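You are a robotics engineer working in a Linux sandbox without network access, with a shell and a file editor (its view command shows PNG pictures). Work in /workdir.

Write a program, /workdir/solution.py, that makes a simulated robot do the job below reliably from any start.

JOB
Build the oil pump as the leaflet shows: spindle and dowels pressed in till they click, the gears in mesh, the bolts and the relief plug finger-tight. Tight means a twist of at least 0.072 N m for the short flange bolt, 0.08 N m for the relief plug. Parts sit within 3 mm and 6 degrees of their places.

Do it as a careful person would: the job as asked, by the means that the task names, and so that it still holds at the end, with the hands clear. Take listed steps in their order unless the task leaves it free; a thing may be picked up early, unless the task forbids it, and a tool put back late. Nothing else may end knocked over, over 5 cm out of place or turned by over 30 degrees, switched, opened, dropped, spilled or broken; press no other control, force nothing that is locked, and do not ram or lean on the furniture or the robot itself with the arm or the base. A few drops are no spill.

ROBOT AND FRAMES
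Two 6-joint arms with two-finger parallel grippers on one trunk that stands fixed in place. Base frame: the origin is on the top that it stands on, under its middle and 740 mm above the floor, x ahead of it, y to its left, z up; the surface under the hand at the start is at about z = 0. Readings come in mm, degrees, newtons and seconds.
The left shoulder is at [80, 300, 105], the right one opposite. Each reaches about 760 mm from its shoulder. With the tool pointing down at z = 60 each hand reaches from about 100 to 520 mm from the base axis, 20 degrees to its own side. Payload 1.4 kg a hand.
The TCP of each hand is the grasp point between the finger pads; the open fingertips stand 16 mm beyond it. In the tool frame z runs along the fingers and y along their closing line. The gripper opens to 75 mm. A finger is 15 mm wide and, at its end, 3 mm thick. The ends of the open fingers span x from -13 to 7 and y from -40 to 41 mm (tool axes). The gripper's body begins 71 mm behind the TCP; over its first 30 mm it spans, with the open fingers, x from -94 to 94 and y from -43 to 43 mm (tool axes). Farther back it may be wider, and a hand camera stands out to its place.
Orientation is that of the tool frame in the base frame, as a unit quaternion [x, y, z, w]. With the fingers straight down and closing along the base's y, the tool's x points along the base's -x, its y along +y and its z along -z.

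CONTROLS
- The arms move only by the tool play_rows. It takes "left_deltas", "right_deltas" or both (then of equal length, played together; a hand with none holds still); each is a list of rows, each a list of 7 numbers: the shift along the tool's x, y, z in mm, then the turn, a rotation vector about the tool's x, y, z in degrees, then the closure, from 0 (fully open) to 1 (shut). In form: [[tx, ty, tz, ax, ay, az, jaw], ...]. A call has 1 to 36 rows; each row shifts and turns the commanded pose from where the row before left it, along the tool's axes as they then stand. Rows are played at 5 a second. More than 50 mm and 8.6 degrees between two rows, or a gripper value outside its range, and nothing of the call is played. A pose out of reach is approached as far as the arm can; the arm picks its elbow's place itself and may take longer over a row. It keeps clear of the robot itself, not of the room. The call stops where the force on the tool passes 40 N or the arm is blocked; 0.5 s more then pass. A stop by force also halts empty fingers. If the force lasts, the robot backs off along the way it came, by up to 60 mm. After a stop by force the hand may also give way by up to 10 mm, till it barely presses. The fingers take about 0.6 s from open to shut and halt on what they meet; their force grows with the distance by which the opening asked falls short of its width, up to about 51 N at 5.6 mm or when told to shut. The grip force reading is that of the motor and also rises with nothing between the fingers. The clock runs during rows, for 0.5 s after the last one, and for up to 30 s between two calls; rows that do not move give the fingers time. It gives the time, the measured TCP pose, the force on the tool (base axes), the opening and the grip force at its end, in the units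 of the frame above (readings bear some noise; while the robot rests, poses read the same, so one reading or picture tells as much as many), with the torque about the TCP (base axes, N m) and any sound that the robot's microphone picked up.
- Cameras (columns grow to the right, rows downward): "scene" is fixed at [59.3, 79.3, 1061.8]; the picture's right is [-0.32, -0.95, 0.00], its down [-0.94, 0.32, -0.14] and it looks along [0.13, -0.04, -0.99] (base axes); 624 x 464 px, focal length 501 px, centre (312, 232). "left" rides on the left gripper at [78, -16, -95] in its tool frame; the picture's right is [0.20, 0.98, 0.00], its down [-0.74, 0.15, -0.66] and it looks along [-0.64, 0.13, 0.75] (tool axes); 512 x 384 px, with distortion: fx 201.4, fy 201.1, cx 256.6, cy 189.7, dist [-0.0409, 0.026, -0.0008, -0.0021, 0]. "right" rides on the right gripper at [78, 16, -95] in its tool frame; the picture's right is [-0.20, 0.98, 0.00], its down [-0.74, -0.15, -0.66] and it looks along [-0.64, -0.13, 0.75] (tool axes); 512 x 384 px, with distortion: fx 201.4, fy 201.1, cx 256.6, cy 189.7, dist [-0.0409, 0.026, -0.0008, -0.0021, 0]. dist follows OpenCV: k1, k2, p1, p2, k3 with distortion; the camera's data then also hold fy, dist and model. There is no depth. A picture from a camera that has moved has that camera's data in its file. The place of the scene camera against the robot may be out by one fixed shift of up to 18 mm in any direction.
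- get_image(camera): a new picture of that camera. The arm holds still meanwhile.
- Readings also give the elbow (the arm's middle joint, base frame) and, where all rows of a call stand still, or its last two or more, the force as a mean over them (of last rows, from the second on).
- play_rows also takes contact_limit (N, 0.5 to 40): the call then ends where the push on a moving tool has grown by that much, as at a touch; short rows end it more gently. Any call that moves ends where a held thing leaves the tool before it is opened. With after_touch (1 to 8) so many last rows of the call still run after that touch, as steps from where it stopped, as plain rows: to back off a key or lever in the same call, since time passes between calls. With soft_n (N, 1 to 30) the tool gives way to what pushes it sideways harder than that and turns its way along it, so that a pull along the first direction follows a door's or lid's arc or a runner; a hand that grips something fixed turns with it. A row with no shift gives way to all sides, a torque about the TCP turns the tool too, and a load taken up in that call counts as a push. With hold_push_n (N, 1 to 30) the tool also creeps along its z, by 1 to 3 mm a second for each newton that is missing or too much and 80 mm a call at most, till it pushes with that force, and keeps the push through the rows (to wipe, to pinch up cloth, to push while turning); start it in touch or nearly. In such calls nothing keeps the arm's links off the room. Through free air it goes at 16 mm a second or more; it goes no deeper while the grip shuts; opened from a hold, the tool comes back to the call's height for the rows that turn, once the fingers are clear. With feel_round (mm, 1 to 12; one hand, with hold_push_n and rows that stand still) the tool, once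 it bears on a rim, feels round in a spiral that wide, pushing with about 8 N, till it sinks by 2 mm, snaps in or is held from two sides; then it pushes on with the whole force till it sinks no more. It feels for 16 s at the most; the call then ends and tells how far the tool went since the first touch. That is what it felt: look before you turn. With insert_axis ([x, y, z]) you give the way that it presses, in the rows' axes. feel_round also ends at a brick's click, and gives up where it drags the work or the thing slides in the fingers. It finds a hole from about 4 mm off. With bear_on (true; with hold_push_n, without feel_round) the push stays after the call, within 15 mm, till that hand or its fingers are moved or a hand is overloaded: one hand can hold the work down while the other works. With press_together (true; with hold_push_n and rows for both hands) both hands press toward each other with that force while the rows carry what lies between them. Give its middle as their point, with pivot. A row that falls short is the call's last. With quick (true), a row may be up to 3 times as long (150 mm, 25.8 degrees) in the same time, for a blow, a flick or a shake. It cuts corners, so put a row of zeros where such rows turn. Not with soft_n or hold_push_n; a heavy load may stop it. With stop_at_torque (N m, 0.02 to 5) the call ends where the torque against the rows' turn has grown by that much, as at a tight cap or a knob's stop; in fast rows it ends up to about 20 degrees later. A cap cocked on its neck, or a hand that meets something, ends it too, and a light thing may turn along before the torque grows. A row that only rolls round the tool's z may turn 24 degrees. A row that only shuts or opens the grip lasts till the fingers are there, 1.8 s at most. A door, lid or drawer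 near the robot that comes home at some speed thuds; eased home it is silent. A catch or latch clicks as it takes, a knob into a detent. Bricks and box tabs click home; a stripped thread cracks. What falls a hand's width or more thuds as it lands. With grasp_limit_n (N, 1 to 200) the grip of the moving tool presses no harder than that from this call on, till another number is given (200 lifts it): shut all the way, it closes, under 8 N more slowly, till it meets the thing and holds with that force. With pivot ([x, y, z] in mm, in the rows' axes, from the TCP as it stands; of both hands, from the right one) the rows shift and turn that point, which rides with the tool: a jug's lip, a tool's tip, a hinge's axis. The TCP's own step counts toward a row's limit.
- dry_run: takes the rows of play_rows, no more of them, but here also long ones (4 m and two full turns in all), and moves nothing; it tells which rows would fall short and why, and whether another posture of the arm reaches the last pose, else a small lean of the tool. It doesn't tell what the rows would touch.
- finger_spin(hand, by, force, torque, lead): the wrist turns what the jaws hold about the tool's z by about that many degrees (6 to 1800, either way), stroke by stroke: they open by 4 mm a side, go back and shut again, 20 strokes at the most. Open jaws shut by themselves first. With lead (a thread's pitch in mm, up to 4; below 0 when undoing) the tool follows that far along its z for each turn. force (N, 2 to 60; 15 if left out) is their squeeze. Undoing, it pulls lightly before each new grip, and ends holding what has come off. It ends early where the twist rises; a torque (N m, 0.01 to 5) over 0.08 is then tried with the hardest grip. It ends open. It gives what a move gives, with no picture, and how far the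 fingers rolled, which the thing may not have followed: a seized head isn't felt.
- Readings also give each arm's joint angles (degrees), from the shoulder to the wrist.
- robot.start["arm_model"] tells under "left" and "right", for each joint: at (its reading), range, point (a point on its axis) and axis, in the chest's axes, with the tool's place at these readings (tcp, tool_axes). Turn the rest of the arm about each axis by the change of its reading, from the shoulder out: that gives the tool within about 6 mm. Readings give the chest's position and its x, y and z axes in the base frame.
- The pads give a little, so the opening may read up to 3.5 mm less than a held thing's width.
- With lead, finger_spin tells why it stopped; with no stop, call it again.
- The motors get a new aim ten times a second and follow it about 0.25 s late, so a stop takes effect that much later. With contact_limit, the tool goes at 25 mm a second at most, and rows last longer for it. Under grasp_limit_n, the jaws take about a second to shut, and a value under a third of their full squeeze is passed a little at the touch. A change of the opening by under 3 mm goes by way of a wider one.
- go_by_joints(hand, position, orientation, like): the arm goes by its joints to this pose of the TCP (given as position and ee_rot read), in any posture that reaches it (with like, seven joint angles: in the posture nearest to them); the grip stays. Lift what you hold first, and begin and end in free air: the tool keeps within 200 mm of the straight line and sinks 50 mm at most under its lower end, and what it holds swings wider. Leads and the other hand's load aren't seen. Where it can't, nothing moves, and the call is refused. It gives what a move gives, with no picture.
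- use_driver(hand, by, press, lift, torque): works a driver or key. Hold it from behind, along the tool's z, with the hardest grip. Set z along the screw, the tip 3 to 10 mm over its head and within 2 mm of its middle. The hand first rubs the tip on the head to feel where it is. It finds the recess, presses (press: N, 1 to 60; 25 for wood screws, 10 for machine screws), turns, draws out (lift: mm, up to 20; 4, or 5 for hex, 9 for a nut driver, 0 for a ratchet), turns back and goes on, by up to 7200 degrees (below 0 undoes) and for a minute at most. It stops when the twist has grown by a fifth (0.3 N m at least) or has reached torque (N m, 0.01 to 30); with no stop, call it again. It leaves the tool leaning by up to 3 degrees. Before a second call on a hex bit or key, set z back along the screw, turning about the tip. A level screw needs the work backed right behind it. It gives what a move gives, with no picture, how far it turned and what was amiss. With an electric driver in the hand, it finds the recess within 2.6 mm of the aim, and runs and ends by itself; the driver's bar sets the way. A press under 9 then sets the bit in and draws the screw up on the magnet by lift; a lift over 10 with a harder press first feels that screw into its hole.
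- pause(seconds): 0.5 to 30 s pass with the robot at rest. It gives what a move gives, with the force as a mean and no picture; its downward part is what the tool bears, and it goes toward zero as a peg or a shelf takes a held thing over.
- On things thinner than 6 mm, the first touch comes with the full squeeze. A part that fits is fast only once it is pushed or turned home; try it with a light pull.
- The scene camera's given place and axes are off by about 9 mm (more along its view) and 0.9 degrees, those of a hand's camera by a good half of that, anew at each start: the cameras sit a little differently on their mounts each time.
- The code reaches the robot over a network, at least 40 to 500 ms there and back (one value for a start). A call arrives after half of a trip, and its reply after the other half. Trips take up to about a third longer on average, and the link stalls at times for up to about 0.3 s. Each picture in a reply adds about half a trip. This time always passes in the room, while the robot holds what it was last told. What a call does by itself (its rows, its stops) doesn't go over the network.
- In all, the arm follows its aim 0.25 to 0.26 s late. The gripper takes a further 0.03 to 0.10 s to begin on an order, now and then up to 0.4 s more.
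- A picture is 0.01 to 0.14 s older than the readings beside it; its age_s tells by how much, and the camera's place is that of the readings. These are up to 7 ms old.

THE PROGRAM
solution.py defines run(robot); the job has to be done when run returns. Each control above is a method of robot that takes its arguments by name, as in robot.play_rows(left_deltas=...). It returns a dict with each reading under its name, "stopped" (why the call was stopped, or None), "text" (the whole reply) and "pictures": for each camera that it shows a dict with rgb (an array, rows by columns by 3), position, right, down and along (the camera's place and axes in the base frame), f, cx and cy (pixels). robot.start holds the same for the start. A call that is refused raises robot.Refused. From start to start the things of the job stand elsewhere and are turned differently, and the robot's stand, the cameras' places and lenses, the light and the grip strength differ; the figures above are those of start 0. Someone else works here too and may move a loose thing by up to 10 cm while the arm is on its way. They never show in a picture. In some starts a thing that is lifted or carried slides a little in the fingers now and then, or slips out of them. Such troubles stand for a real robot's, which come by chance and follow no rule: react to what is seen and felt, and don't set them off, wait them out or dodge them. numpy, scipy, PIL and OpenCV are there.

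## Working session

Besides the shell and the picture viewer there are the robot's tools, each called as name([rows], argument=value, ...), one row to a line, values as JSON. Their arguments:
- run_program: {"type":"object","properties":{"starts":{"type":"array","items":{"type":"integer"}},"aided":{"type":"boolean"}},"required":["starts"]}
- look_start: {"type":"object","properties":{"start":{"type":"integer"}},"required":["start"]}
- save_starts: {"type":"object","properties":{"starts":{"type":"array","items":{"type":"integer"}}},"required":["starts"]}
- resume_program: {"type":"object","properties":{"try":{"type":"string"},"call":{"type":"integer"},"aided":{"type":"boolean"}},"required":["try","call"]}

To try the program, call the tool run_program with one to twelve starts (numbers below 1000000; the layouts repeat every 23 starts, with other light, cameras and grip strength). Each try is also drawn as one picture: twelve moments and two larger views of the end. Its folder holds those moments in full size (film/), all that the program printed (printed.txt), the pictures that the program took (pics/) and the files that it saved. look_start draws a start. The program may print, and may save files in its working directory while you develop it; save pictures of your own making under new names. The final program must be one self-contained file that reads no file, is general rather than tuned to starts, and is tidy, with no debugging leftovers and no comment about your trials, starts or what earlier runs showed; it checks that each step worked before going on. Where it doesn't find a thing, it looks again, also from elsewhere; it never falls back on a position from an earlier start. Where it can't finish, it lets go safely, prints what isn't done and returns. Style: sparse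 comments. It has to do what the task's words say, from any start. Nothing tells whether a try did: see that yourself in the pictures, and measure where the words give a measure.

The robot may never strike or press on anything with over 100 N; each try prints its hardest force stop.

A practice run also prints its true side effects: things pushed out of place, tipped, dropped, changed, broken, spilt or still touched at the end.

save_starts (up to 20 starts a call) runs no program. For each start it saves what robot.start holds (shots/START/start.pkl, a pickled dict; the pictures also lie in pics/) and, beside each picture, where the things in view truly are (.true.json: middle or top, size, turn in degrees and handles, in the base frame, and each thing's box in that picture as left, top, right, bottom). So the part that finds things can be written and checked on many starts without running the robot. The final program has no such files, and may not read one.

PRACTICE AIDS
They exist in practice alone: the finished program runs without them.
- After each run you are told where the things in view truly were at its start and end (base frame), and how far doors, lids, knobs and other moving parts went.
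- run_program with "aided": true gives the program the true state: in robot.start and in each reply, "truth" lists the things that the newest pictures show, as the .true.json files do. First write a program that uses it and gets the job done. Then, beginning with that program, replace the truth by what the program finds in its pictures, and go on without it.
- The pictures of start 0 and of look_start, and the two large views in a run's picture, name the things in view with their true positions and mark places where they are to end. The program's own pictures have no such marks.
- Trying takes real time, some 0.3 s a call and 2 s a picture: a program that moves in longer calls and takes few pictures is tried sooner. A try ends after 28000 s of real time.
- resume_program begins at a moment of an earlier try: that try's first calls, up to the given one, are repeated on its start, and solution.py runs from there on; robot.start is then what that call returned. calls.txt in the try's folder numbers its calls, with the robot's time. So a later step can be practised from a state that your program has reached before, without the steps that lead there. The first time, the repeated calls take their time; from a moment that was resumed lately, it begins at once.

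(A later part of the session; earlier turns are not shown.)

```bash
cd /workdir && ls -la src tools exp && wc -l src/*.py
```

```text
exp:
total 100
drwxr-xr-x  2 agent agent 4096 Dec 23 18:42 .
drwxr-xr-x 11 agent agent 4096 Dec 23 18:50 ..
-rw-r--r--  1 agent agent 1551 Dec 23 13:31 e1.py
-rw-r--r--  1 agent agent 1258 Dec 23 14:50 e10.py
-rw-r--r--  1 agent agent 2645 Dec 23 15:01 e11.py
-rw-r--r--  1 agent agent 1566 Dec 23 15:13 e12.py
-rw-r--r--  1 agent agent 1795 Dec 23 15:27 e13.py
-rw-r--r--  1 agent agent 1505 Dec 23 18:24 e14.py
-rw-r--r--  1 agent agent 1031 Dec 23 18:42 e15.py
-rw-r--r--  1 agent agent 1269 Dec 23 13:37 e2.py
-rw-r--r--  1 agent agent 2280 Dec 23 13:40 e3.py
-rw-r--r--  1 agent agent  591 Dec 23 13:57 e4.py
-rw-r--r--  1 agent agent 1719 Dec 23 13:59 e5.py
-rw-r--r--  1 agent agent 1012 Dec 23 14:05 e6.py
-rw-r--r--  1 agent agent 1183 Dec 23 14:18 e7.py
-rw-r--r--  1 agent agent 1310 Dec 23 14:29 e8.py
-rw-r--r--  1 agent agent  657 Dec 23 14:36 e9.py
-rw-r--r--  1 agent agent 6795 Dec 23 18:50 harness.py
-rw-r--r--  1 agent agent 2324 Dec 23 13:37 lib0.py
-rw-r--r--  1 agent agent 1751 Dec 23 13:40 lib1.py
-rw-r--r--  1 agent agent 6295 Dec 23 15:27 lib2.py
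-rw-r--r--  1 agent agent 5621 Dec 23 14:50 lib3.py

src:
total 132
drwxr-xr-x  2 agent agent  4096 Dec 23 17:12 .
drwxr-xr-x 11 agent agent  4096 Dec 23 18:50 ..
-rw-r--r--  1 agent agent  4364 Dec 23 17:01 a_kin.py
-rw-r--r--  1 agent agent  5039 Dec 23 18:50 b_room.py
-rw-r--r--  1 agent agent 12993 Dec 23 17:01 c_view.py
-rw-r--r--  1 agent agent  3639 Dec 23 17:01 d_shapes.py
-rw-r--r--  1 agent agent  5955 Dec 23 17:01 e_calib.py
-rw-r--r--  1 agent agent  6212 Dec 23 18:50 f_arm.py
-rw-r--r--  1 agent agent 11231 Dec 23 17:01 g_parts.py
-rw-r--r--  1 agent agent 19961 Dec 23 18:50 h_bench.py
-rw-r--r--  1 agent agent  8196 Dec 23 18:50 i_rig.py
-rw-r--r--  1 agent agent 11193 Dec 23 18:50 j_plan.py
-rw-r--r--  1 agent agent 13367 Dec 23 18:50 k_job.py

tools:
total 164
drwxr-xr-x  2 agent agent 4096 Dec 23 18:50 .
drwxr-xr-x 11 agent agent 4096 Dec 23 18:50 ..
-rw-r--r--  1 agent agent  487 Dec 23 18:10 a1.py
-rw-r--r--  1 agent agent 1583 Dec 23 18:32 a2.py
-rw-r--r--  1 agent agent 1942 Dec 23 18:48 a3.py
-rw-r--r--  1 agent agent 1417 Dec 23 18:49 a3b.py
-rw-r--r--  1 agent agent  745 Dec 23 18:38 a4.py
-rw-r--r--  1 agent agent 1376 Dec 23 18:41 a5.py
-rw-r--r--  1 agent agent  469 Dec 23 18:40 a6.py
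-rw-r--r--  1 agent agent  961 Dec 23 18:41 a7.py
-rw-r--r--  1 agent agent  444 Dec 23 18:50 a8.py
-rw-r--r--  1 agent agent  313 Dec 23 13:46 common.py
-rw-r--r--  1 agent agent 2387 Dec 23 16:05 data.py
-rw-r--r--  1 agent agent  495 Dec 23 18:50 ed.py
-rw-r--r--  1 agent agent 2569 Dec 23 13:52 err.py
-rw-r--r--  1 agent agent  923 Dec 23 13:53 err2.py
-rw-r--r--  1 agent agent 4252 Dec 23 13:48 fing.py
-rw-r--r--  1 agent agent  867 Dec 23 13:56 fr.py
-rw-r--r--  1 agent agent 4896 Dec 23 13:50 geo.py
-rw-r--r--  1 agent agent 2144 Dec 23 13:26 lay.py
-rwxr-xr-x  1 agent agent  123 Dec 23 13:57 mk
-rwxr-xr-x  1 agent agent  182 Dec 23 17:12 mkh
-rw-r--r--  1 agent agent  718 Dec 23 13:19 mont.py
-rwxr-xr-x  1 agent agent  185 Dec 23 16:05 par
-rw-r--r--  1 agent agent  977 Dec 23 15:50 prep.py
-rw-r--r--  1 agent agent 1126 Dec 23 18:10 rp.py
-rw-r--r--  1 agent agent  543 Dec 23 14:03 show.py
-rw-r--r--  1 agent agent 1486 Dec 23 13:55 sub.py
-rw-r--r--  1 agent agent 2366 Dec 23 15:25 surv.py
-rw-r--r--  1 agent agent  891 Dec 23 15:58 t1.py
-rw-r--r--  1 agent agent 1734 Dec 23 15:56 t2.py
-rw-r--r--  1 agent agent 1067 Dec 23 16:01 t3.py
-rw-r--r--  1 agent agent 2042 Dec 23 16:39 t4.py
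-rw-r--r--  1 agent agent 3372 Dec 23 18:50 t5.py
-rw-r--r--  1 agent agent  664 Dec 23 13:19 tab.py
-rw-r--r--  1 agent agent  687 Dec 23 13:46 v1.py
-rw-r--r--  1 agent agent  471 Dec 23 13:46 v2.py
-rw-r--r--  1 agent agent  774 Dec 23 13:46 v3.py
-rw-r--r--  1 agent agent 1146 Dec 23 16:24 v4.py
   140 src/a_kin.py
    93 src/b_room.py
   245 src/c_view.py
    79 src/d_shapes.py
   123 src/e_calib.py
   135 src/f_arm.py
   200 src/g_parts.py
   365 src/h_bench.py
   165 src/i_rig.py
   198 src/j_plan.py
   304 src/k_job.py
  2047 total
```

```bash
cd /workdir && cat src/a_kin.py src/b_room.py src/c_view.py src/d_shapes.py
```

```text
import collections
import contextlib
import copy
import functools
import itertools
import math

import cv2
import numpy as np
from scipy import ndimage, optimize
from scipy.spatial.transform import Rotation

DEG = math.pi / 180
UP = np.array([0.0, 0.0, 1.0])
FLIP = np.diag([-1.0, 1.0, -1.0])
HALF_TURN = np.diag([-1.0, -1.0, 1.0, 1.0])
SIDES = ("left", "right")


# ---------------------------------------------------------------- geometry

def rot(vector):
    return cv2.Rodrigues(np.array(vector, float))[0]


def rot_z(angle):
    c, s = math.cos(angle), math.sin(angle)
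    return np.array([[c, -s, 0.0], [s, c, 0.0], [0.0, 0.0, 1.0]])


def rot_log(matrix):
    return Rotation.from_matrix(matrix).as_rotvec()


def frame(position=(0, 0, 0), rotation=None):
    out = np.eye(4)
    out[:3, 3] = position
    if rotation is not None:
        out[:3, :3] = rotation
    return out


def inverse(pose):
    return frame(-pose[:3, :3].T @ pose[:3, 3], pose[:3, :3].T)


def apply(pose, points):
    return np.asarray(points, float) @ pose[:3, :3].T + pose[:3, 3]


def shifted(pose, by):
    return frame(pose[:3, 3] + by, pose[:3, :3])


def twist(six):
    return frame(six[:3], rot(six[3:6]))


def unit(vector):
    return vector / (np.linalg.norm(vector, axis=-1, keepdims=True) + 1e-12)


def length(vector):
    return np.linalg.norm(vector, axis=-1)


def wrap(angle, period=2 * math.pi):
    return (angle + period / 2) % period - period / 2


def heading(pose):
    return math.atan2(pose[1, 0], pose[0, 0])


def hand_down(position, yaw, lean=0.0):
    """Tool pose whose camera looks towards yaw; lean swings the fingers that way."""
    return frame(position, rot_z(yaw) @ rot([0, -lean, 0]) @ FLIP)


# -------------------------------------------------------------- kinematics

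BASES = {"left": np.array([60.0, 300.0, 0.0]), "right": np.array([60.0, -300.0, 0.0])}
LINKS = np.array([[0, 0, 105], [20, 0, 0], [0, 0, 264], [-60, 0, 245], [0, 0, 74], [0, 0, 0.0]])
JOINT_AXES = np.array([[0, 0, 1], [0, 1, 0], [0, 1, 0], [0, 1, 0], [-1, 0, 0], [0, 0, -1.0]])
WRIST_TO_TCP = np.array([44.0, 0.0, 166.3])
TIP = np.array([-2.0, 0.0, 16.0])
JOINT_LOW = np.array([-148, -88, 27, -88, -88, -118]) * DEG
JOINT_HIGH = np.array([148, 118, 175, 88, 88, 118]) * DEG


def joints_from_reading(side, angles):
    sign = 1 if side == "left" else -1
    a = np.array(angles, float)
    return np.array([-sign * a[0], a[1], a[3], a[4], sign * (a[5] - 90), sign * a[6]]) * DEG


def link_frames(side, joints):
    """Frames of the six links and of the tool, for one posture or a stack of them."""
    joints = np.asarray(joints, float)
    pose = np.broadcast_to(frame(BASES[side]), joints.shape[:-1] + (4, 4))
    frames = []
    for k, axis in enumerate(JOINT_AXES):
        main = int(np.argmax(abs(axis)))
        i, j = (main + 1) % 3, (main + 2) % 3
        angle = joints[..., k] * axis[main]
        step = np.broadcast_to(frame(LINKS[k]), pose.shape).copy()
        step[..., i, i] = step[..., j, j] = np.cos(angle)
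        step[..., j, i] = np.sin(angle)
        step[..., i, j] = -np.sin(angle)
        pose = pose @ step
        frames.append(pose)
    return np.stack(frames + [pose @ frame(WRIST_TO_TCP)], axis=-3)


def forward(side, joints):
    return link_frames(side, joints)[..., 6, :, :]


def solve_joints(side, pose):
    """The elbow-up posture for a tool pose, or None beyond the arm's length."""
    wrist = apply(pose, -WRIST_TO_TCP) - BASES[side]
    yaw = math.atan2(wrist[1], wrist[0])
    r = rot_z(-yaw) @ pose[:3, :3] @ FLIP
    pitch = math.atan2(r[0, 2], r[2, 2])
    roll = -math.asin(max(-1.0, min(1.0, r[1, 2])))
    spin = math.atan2(r[1, 0], r[1, 1])
    out = math.hypot(wrist[0], wrist[1]) + 74 * math.sin(pitch) - 20
    up = wrist[2] + 74 * math.cos(pitch) - 105
    upper, fore = 264.0, math.hypot(60, 245)
    cosine = (out * out + up * up - upper * upper - fore * fore) / (2 * upper * fore)
    if abs(cosine) >= 1:
        return None
    bend = math.acos(cosine)
    shoulder = math.atan2(out, up) - math.atan2(fore * math.sin(bend), upper + fore * cosine)
    elbow = bend + math.atan2(60, 245)
    return np.array([yaw, shoulder, elbow, math.pi + pitch - shoulder - elbow, roll, spin])


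def joint_margin(joints):
    return float(min(((joints - JOINT_LOW) / [1, 1, 2, 1, 1, 1]).min(), (JOINT_HIGH - joints).min()))


# ---------------------------------------------------- obstacles and routes

def arm_spheres(side, opening, load=()):
    """Rows of link number, centre in that link's frame and radius."""
    half, off = opening / 2, (-16 if side == "left" else 16)
    rows = [(0, 0, 0, -75, 39), (0, 18, 0, -20, 46)]
    rows += [(1, 0, 0, z, 33) for z in (20, 60, 105, 155, 205)] + [(1, 0, 0, 264, 52), (2, -55, 0, 55, 48)]
    rows += [(2, -60, 0, z, 34) for z in (110, 155, 200)] + [(3, 0, 0, 0, 42), (3, -62, 0, 68, 38)]
    rows += [(6, -44, 0, -166, 36), (6, -44, 0, -125, 36), (6, -44, 0, -95, 40)]
    rows += [(6, 86, off, -103, 19), (6, 55, off, -108, 12), (6, 25, off / 2, -112, 12)]
    for s in (-1, 1):
        rows += [(6, -62, s * 30, -82, 25), (6, -20, s * 30, -80, 22), (6, -55, s * (half + 32), -66, 20),
                 (6, -28, s * (half + 20), -52, 20), (6, -4, s * (half + 13), -54, 14)]
        for z, back, radius in ((14, -9, 2), (6, -15, 2.5), (-4, -22, 3.5), (-16, -32, 5), (-32, -46, 9)):
            rows += [(6, x, s * (half + radius - 0.5), z, radius) for x in np.linspace(back + radius, 6.5 - radius, 3)]
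    return np.array(rows + [(6, *sphere) for sphere in load], float)


def sphere_centres(side, joints, spheres):
    frames = link_frames(side, joints)[..., spheres[:, 0].astype(int), :, :]
    return np.einsum("...ij,...j->...i", frames[..., :3, :3], spheres[:, 1:4]) + frames[..., :3, 3]


def outside(a, b):
    """The distance from the overlap of two shapes at right angles, given those from each."""
    return np.hypot(np.maximum(a, 0), np.maximum(b, 0)) + np.minimum(np.maximum(a, b), 0)


def slab_distance(points, slabs):
    """Each slab is the inverse of its middle's pose and its half sizes with the corners' radius."""
    poses, sizes = (np.array(column) for column in zip(*slabs))
    local = np.tensordot(points, poses[:, :3, :3], (-1, -1)) + poses[:, :3, 3]
    x, y, z = np.moveaxis(abs(local) - sizes[:, :3], -1, 0)
    return outside(outside(x + sizes[:, 3], y + sizes[:, 3]) - sizes[:, 3], z).min(-1)


def sphere_gap(a, radii_a, b, radii_b):
    return (length(a[..., :, None, :] - b[..., None, :, :]) - radii_a[:, None] - radii_b).min((-1, -2))


def leaflet_distance(points, pose):
    """The pose is the middle of the leaflet's foot line, with y pointing behind it."""
    x, y, z = np.moveaxis(apply(inverse(pose), points), -1, 0)
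    return outside(abs(x) - 215, np.maximum(0.42 * z - 0.907 * y - 4, z - 270))


class Room:
    """What one arm has to keep clear of."""

    def __init__(self, model, spheres, other, slabs, leaflet=None, walls=(), floor=0.0):
        self.model, self.spheres, self.other, self.slabs = model, spheres, other, slabs
        self.leaflet, self.walls, self.floor = leaflet, walls, floor

    def clearance(self, joints):
        points, radii = self.model.centres(joints, self.spheres), self.spheres[:, 4]
        trunk, hand, moving = self.spheres[:, 0] <= 1, self.spheres[:, 0] == 6, self.spheres[:, 0] >= 1
        outer = points[..., moving, :]
        gaps = [outer[..., 2] - np.where(radii[moving] < 4, self.floor, max(self.floor, 0)), slab_distance(outer, self.slabs)]
        gaps += [offset - outer[..., :2] @ normal for normal, offset in self.walls]
        if self.leaflet is not None:
            gaps.append(leaflet_distance(outer, self.leaflet))
        own = sphere_gap(points[..., hand, :], radii[hand], points[..., trunk, :], radii[trunk])
        return np.min([(np.min(gaps, 0) - radii[moving]).min(-1), 0.3 * own + 3, 0.6 * sphere_gap(points, radii, *self.other)], 0)

    def passable(self, a, b, margin):
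        steps = np.linspace(a, b, 3 + int(abs(b - a).max() / (2.5 * DEG)))
        gaps = self.clearance(steps)
        away = np.minimum(gaps[0] + abs(steps - a).max(1) * 20, gaps[-1] + abs(steps - b).max(1) * 20)
        return bool((gaps >= np.minimum(margin, away - 2)).all())

    def route(self, start, goal, margin, random):
        """Postures from start to goal with clear straight joint moves between them, or None."""
        if self.passable(start, goal, margin):
            return [start, goal]
        spread = np.array([14, 16, 22, 22, 12, 35]) * DEG
        vias = start + (goal - start) * random.random((500, 1))
        vias += random.normal(size=(500, 6)) * spread * random.uniform(0.3, 1.5, (500, 1))
        vias = np.clip(vias, JOINT_LOW + 5 * DEG, JOINT_HIGH - 4 * DEG)
        vias = vias[(self.clearance(vias) > margin) & (vias[:, 2] > 30 * DEG)]
        vias = vias[np.argsort(length((vias - start) / spread) + length((vias - goal) / spread))][:120]
        first, last = [], []
        for via in vias:
            ends = self.passable(start, via, margin), self.passable(via, goal, margin)
            if all(ends):
                return [start, via, goal]
            first += [via] * ends[0]
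            last += [via] * ends[1]
        for a, b in itertools.product(first[:12], last[:12]):
            if self.passable(a, b, margin):
                return [start, a, b, goal]
        return None


# ---------------------------------------------------------------- pictures

DARK, SOLID, BRASS, BRIGHT, ANY = range(5)  # what lies on the inner side of an edge


def nominal_mount(side):
    position = np.array([78, -16, -94.6] if side == "left" else [78, 16, -95.5])
    along = unit(np.r_[unit(-position[:2]) * 0.6569, 0.7540])
    right = unit(np.cross(UP, -along))
    return frame(position, np.column_stack([right, np.cross(along, right), along]))


class View:
    """One picture with its lens, its read pose and the channels that tell parts from the mat."""

    def __init__(self, camera, picture, opening=0.0):
        self.camera, self.opening = camera, opening
        self.focal = np.array([picture["f"], picture.get("fy", picture["f"])])
        self.centre = np.array([picture["cx"], picture["cy"]]) - 0.5
        self.dist = np.array(picture.get("dist", np.zeros(5)), float)
        axes = np.column_stack([picture["right"], picture["down"], picture["along"]])
        self.pose = self.read_pose = frame(picture["position"], Rotation.from_matrix(axes).as_matrix())
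        self.joints, self.arms, self.load = None, {}, None
        if camera in SIDES:
            self.joints = solve_joints(camera, self.read_pose @ inverse(nominal_mount(camera)))
        light = cv2.GaussianBlur((np.asarray(picture["rgb"], np.float32) / 100) ** 2.2, (0, 0), 0.6)
        rgb = 100 * light ** (1 / 2.2)
        self.size = rgb.shape[1::-1]
        self.free, self.plain = np.ones((2, *rgb.shape[:2]), np.uint8)
        logs = np.log(rgb + 12)
        red, blue, grey = logs[..., 0] - logs[..., 1], logs[..., 2] - logs[..., 1], rgb.mean(2)
        r, b, g = red[::4, ::4], blue[::4, ::4], grey[::4, ::4]
        plain = (abs(b) < 0.3) & (g > 30)
        neutral = np.median(red[345:, 200:310]) if camera in SIDES else np.percentile(r[plain], 88)
        mat = plain & (r < neutral - 0.2)
        mat_red, mat_blue, self.mat_grey = neutral - 0.32, 0.0, 110.0
        if mat.sum() > 100:
            mat_red, mat_blue, self.mat_grey = (float(np.median(c[mat])) for c in (r, b, g))
        self.colour = np.dstack([light.mean(2), 1.5 * (light[..., 0] - light[..., 1]), 0.8 * (light[..., 2] - light[..., 1])])
        self.cues = np.dstack([np.log((self.mat_grey + 12) / (grey + 12)),
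                               (red - mat_red) / (neutral - mat_red), mat_blue - blue]).astype(np.float32)

    def pixels(self, points):
        """Pixels of points given in the camera's frame."""
        depth = np.maximum(points[..., 2], 1.0)
        x, y = np.clip(points[..., 0] / depth, -3, 3), np.clip(points[..., 1] / depth, -3, 3)
        k1, k2, p1, p2, k3 = self.dist
        r2 = x * x + y * y
        gain = 1 + r2 * (k1 + r2 * (k2 + r2 * k3))
        bent = [x * gain + 2 * p1 * x * y + p2 * (r2 + 2 * x * x), y * gain + p1 * (r2 + 2 * y * y) + 2 * p2 * x * y]
        return np.stack(bent, -1) * self.focal + self.centre

    def project(self, points):
        return self.pixels(apply(inverse(self.pose), points))

    def rays(self, pixels):
        """Directions in the camera's frame."""
        goal = np.asarray(pixels, float)
        ray = np.concatenate([(goal - self.centre) / self.focal, np.ones(goal.shape[:-1] + (1,))], -1)
        for _ in range(5):
            ray[..., :2] += (goal - self.pixels(ray)) / self.focal
        return unit(ray)

    def on_plane(self, pixels, height):
        rays, eye = self.rays(pixels) @ self.pose[:3, :3].T, self.pose[:3, 3]
        return eye + rays * (height - eye[2]) / np.minimum(rays[..., 2:], -1e-3)

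    def sees(self, pixels, border=3):
        inside = ((pixels > border) & (pixels < np.subtract(self.size, border + 1))).all(-1)
        at = np.where(inside[..., None], np.rint(pixels), 0).astype(int)
        return inside & (self.free[at[..., 1], at[..., 0]] > 0)


def sample(image, pixels):
    return cv2.remap(image, np.asarray(pixels, np.float32), None, cv2.INTER_LINEAR, borderMode=cv2.BORDER_REPLICATE)


def edge_contrast(inner, outer, kinds):
    """How well the cues on both sides of edges agree with the kinds of those edges; 1 is clear."""
    step = inner - outer
    table = np.array([[5, 0, 0], [0, 3, 0], [0, 0, 3], [-5, 0, 0], [0, 0, 0.0]])
    return np.where(kinds == ANY, length(step * [4, 2.5, 3]), (step * table[kinds]).sum(-1))


def find_edges(view, pixels, normals, kinds, reach):
    """Offsets along the normals to the best matching edges, and how far each can be trusted."""
    steps = np.arange(-reach - 2, reach + 2.01, 0.5)
    line = pixels[:, None] + steps[None, :, None] * normals[:, None]
    colour, cues = sample(view.colour, line), sample(view.cues, line)
    slope = length(colour[:, 5:-1] + colour[:, 4:-2] - colour[:, 2:-4] - colour[:, 1:-5])
    gain = 45 * (colour[:, 4:-4, 0] + 0.03) ** -0.55
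    agree = np.clip(edge_contrast(cues[:, 1:-7], cues[:, 7:-1], kinds[:, None]), 0, 1)
    before, here, after = slope[:, :-2], slope[:, 1:-1], slope[:, 2:]
    steps = steps[4:-4]
    score = np.sqrt(gain * here) * agree * (here >= before) * (here > after) * np.exp(-0.6 * (steps / reach) ** 2)
    at = np.arange(len(pixels)), score.argmax(1)
    bend = np.minimum(before[at] - 2 * here[at] + after[at], -1e-3)
    offset = steps[at[1]] + np.clip(0.25 * (before[at] - after[at]) / bend, -0.3, 0.3)
    trust = np.clip(gain[at] * here[at] / 25, 0, 1) * np.clip(2 * agree[at] - 0.6, 0, 1) * (score[at] > 0)
    return offset, trust


class Edges:
    """Points on the edges of a thing, with their outward normals and kinds."""

    def __init__(self, points, normals, kinds, tangents=None):
        self.points, self.normals = np.asarray(points, float), np.asarray(normals, float)
        self.kinds = np.broadcast_to(kinds, len(self.points))
        self.tangents = np.cross(UP, self.normals) if tangents is None else np.asarray(tangents, float)

    def __add__(self, other):
        return Edges(np.vstack([self.points, other.points]), np.vstack([self.normals, other.normals]),
                     np.r_[self.kinds, other.kinds], np.vstack([self.tangents, other.tangents]))

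    def __getitem__(self, keep):
        return Edges(self.points[keep], self.normals[keep], self.kinds[keep], self.tangents[keep])

    def moved(self, pose):
        return Edges(apply(pose, self.points), self.normals @ pose[:3, :3].T, self.kinds, self.tangents @ pose[:3, :3].T)

    def in_picture(self, view, pose):
        """Pixels and outward picture normals; the pose leads into the camera's frame."""
        nudges = 0.2 * np.stack([0 * self.points, self.tangents, self.normals])
        pixels, ahead, out = view.pixels(apply(pose, self.points + nudges))
        across = unit((ahead - pixels)[:, ::-1] * [1, -1])
        return pixels, across * np.where(((out - pixels) * across).sum(1) < 0, -1, 1)[:, None]


def ring(x, y, z, radius, kind, spacing=1.6):
    angles = np.linspace(0, 2 * math.pi, max(12, int(2 * math.pi * radius / spacing)), endpoint=False)
    normals = np.column_stack([np.cos(angles), np.sin(angles), 0 * angles])
    return Edges([x, y, z] + radius * normals, normals, kind)


def rounded_rim(half_x, half_y, z, corner, kind, spacing=3.0):
    points, normals = [], []
    for k in range(4):
        turn = rot_z(k * math.pi / 2)
        a, b = (half_x, half_y) if k % 2 == 0 else (half_y, half_x)
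        for y in np.linspace(corner - b, b - corner, int(2 * (b - corner) / spacing)):
            points.append(turn @ [a, y, z])
            normals.append(turn[:, 0])
        for angle in np.array([22.5, 45, 67.5]) * DEG:
            normals.append(turn @ [math.cos(angle), math.sin(angle), 0])
            points.append(turn @ [a - corner, b - corner, z] + corner * normals[-1])
    return Edges(points, normals, kind)


def fit_edges(looks, spread, reaches=(5, 3, 2, 1.5), start=None):
    """Moves a thing so that its edges meet those in the pictures.

    Each look is a view, the thing's expected pose in that camera's frame and its edges.
    Gives the move, its information matrix and the share of the edges that was found."""
    move = np.zeros(6) if start is None else np.array(start, float)
    prior = np.linalg.inv(spread) if np.ndim(spread) == 2 else np.diag(1 / np.square(spread))
    information, found = np.zeros((6, 6)), 0.0
    for reach in reaches:
        slopes, offsets, trusts = [], [], []
        for view, pose, edges in looks:
            pose = pose @ twist(move)
            pixels, normals = edges.in_picture(view, pose)
            seen = view.sees(pixels)
            if not seen.any():
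                continue
            offset, trust = find_edges(view, pixels[seen], normals[seen], edges.kinds[seen], reach)
            points = edges.points[seen]
            nudged = view.pixels(apply(pose, points + 0.1 * np.eye(3)[:, None]))
            slope = ((nudged - pixels[seen]) * normals[seen]).sum(-1).T / 0.1
            slopes.append(np.hstack([slope, np.cross(points, slope)]))
            offsets.append(offset)
            trusts.append(trust)
        if sum(map(len, offsets)) < 10:
            return move, np.zeros((6, 6)), 0.0
        slope, offset, trust = np.vstack(slopes), np.concatenate(offsets), np.concatenate(trusts)
        step = np.zeros(6)
        for scale in (reach, 0.6 * reach, 0.35 * reach, 0.3 * reach):
            weight = trust / (1 + ((offset - slope @ step) / scale) ** 2) ** 1.5
            information = slope.T @ (slope * weight[:, None])
            step = np.linalg.solve(information + prior, slope.T @ (weight * offset) - prior @ move)
        total = twist(move) @ twist(step)
        move = np.r_[total[:3, 3], rot_log(total[:3, :3])]
        found = float(np.mean((trust > 0.2) & (abs(offset - slope @ step) < 0.7)))
    return move, information, found


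def best_shift(view, pixels, normals, kinds, span, stride=1.5):
    """The shift of projected edges in the picture at which they fit best, and its score."""
    steps = np.arange(-span, span + 0.1, stride)
    shifts = np.stack(np.meshgrid(steps, steps), -1).reshape(-1, 1, 2)
    pick = slice(None, None, 1 + len(pixels) // 160)
    at, out = pixels[pick] + shifts, 1.5 * normals[pick]
    agree = np.clip(edge_contrast(sample(view.cues, at - out), sample(view.cues, at + out), kinds[pick]), -0.5, 1)
    score = np.where(view.sees(at), agree, 0.2).mean(1)
    best = np.argmax(score - 0.05 * (length(shifts[:, 0]) / span) ** 2)
    return shifts[best, 0], float(score[best])


def move_for_shift(view, pose, points, shift, spread):
    """The most likely move of a thing that shifts its picture by so many pixels."""
    points = points[::1 + len(points) // 20]
    base = view.pixels(apply(pose, points))
    slope = np.column_stack([(view.pixels(apply(pose @ twist(e), points)) - base).ravel() for e in 1e-3 * np.eye(6)]) / 1e-3
    prior = np.linalg.inv(spread) if np.ndim(spread) == 2 else np.diag(1 / np.square(spread))
    weight = 1 / (len(points) * (0.5 + 0.08 * length(shift)) ** 2)
    return np.linalg.solve(weight * slope.T @ slope + prior, weight * slope.T @ np.tile(shift, len(points)))


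def ground_grid(low, high, cell):
    x, y = np.meshgrid(np.arange(low[0], high[0], cell), np.arange(low[1], high[1], cell), indexing="ij")
    return np.stack([x, y, 0 * x], -1)


def search(view, edges, low, high, cell=2.0, yaws=np.arange(0, 360, 4) * DEG):
    """The pose on the bench, between two corners, at which edges fit a picture best, and its score."""
    edges = edges[::1 + len(edges.points) // 110]
    rim = int(length(edges.points[:, :2]).max() / cell) + 1
    grid = ground_grid(np.subtract(low, rim * cell), np.add(high, rim * cell), cell)
    rows, columns = np.subtract(grid.shape[:2], 2 * rim)

    @functools.cache
    def level(height):
        pixels = view.project(grid + height * UP).astype(np.float32)
        return pixels, np.gradient(pixels, axis=(0, 1)), view.sees(pixels)

    @functools.cache
    def agreement(height, kind, eighth):
        pixels, (per_x, per_y), seen = level(height)
        out = 1.25 * (math.cos(eighth * math.pi / 4) * per_x + math.sin(eighth * math.pi / 4) * per_y)
        contrast = edge_contrast(sample(view.cues, pixels - out), sample(view.cues, pixels + out), kind)
        return np.where(seen, np.clip(contrast, -0.5, 1), 0.15).astype(np.float32)

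    best = (None, -1.0)
    for yaw in yaws:
        turned = edges.moved(frame(rotation=rot_z(yaw)))
        eighths = np.rint(np.arctan2(turned.normals[:, 1], turned.normals[:, 0]) * 4 / math.pi) % 8
        cells = np.rint(turned.points[:, :2] / cell).astype(int) + rim
        total = np.zeros((rows, columns), np.float32)
        for (i, j), height, kind, eighth in zip(cells, 3 * np.rint(turned.points[:, 2] / 3), edges.kinds, eighths):
            total += agreement(height, kind, eighth)[i:i + rows, j:j + columns]
        i, j = np.unravel_index(total.argmax(), total.shape)
        if total[i, j] / len(cells) > best[1]:
            best = frame(grid[i + rim, j + rim], rot_z(yaw)), total[i, j] / len(cells)
    return best


# ----------------------------------------------------------------- fingers

# Outlines of the left hand's fingers as its camera sees them, y counted from the pad's face.
FINGER_OUTLINES = np.array([
    [[5.8, -25.2, -61.2], [5.9, -25.15, -53.7], [5.7, -7.55, -11.7], [5.65, -2.6, 15.9],
     [4.0, 0.0, 17.35], [-12.2, 0.1, 10.0], [-46.4, -1.9, -31.1]],
    [[4.1, 25.0, -64.2], [5.4, 23.45, -48.6], [5.9, 7.55, -11.7], [5.85, 2.65, 15.45],
     [4.5, 0.35, 16.05], [-7.5, 0.05, 14.55], [-52.6, 2.3, -37.0]]])


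def finger_corners(side, opening):
    corners = FINGER_OUTLINES + np.array([-0.5, 0.5])[:, None, None] * [0, opening, 0]
    return corners * [1, 1 if side == "left" else -1, 1]


def finger_edges(side, opening, kind=ANY):
    points, normals, tangents = [], [], []
    eye = nominal_mount(side)[:3, 3]
    for corners, inner_from in zip(finger_corners(side, opening), (45, 9)):
        counts = (5, 16, 12, 3) + ((7, 14) if opening >= inner_from else ())
        for a, b, count in zip(corners, corners[1:], counts):
            points += [a + (b - a) * (k + 0.75) / (count + 0.5) for k in range(count)]
            tangents += [unit(b - a)] * count
            normals += [unit(np.cross(a - eye, b - a)) * np.sign(corners[0, 1])] * count
    return Edges(points, normals, kind, tangents)


def paint(mask, pixels, value, grow=0):
    hull = cv2.convexHull(np.rint(np.clip(pixels, -2000, 2000) * 8).astype(np.int32))
    cv2.fillConvexPoly(mask, hull, value, shift=3)
    if grow:
        cv2.polylines(mask, [hull], True, value, 2 * grow, shift=3)


def box_corners(low, high):
    return np.array(list(itertools.product(*zip(low, high))), float)


def hide_gripper(view, mount, grow=3):
    half = max(view.opening / 2 + 27, 45)
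    hulls = [box_corners((-95, -half, -64), (6, half, -54)), box_corners((-95, -85, -150), (-20, 85, -60))]
    for corners in finger_corners(view.camera, view.opening):
        pad = np.array([[6, corners[4, 1], -12], [6, corners[4, 1], -60]])
        hulls += [np.vstack([corners[2:], pad]), np.vstack([corners[:3], corners[6:], pad])]
    for hull in hulls:
        paint(view.free, view.pixels(apply(inverse(mount), hull)), 0, grow)


def carried(pose):
    """Matrix that turns a small move in a pose's own frame into one in its parent's frame."""
    out = np.zeros((6, 6))
    out[:3, :3] = out[3:, 3:] = pose[:3, :3]
    out[:3, 3:] = np.cross(pose[:3, 3], pose[:3, :3].T).T
    return out


def camera_spread(camera_pose, shift, turn):
    """The doubt about a camera's pose, as a covariance of moves in the frame it is given in."""
    gain = carried(camera_pose) * np.r_[[shift] * 3, [turn] * 3]
    return gain @ gain.T


def find_mount(views):
    """The true place of a hand camera on its gripper, from the fingers' outlines."""
    side = views[0].camera
    pose, spread = inverse(nominal_mount(side)), camera_spread(nominal_mount(side), 5.0, 0.4 * DEG)
    looks, fits = [(view, pose, finger_edges(side, view.opening)) for view in views], []
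    for view in views:
        view.free = np.ones_like(view.free)
    for view, depth in itertools.product(views[:3], (-7, 0, 7)):
        edges = finger_edges(side, view.opening, DARK)
        back = np.r_[depth * pose[2, :3], 0, 0, 0]
        shift, _ = best_shift(view, *edges.in_picture(view, pose @ twist(back)), edges.kinds, 21)
        start = back + move_for_shift(view, pose @ twist(back), edges.points, shift, spread)
        fits.append(fit_edges(looks[:4], spread, (5, 3, 2), start))
    move, _, _ = fit_edges(looks, spread, (2, 1.5, 1.5), max(fits, key=lambda fit: fit[2])[0])
    return inverse(pose @ twist(move))
```

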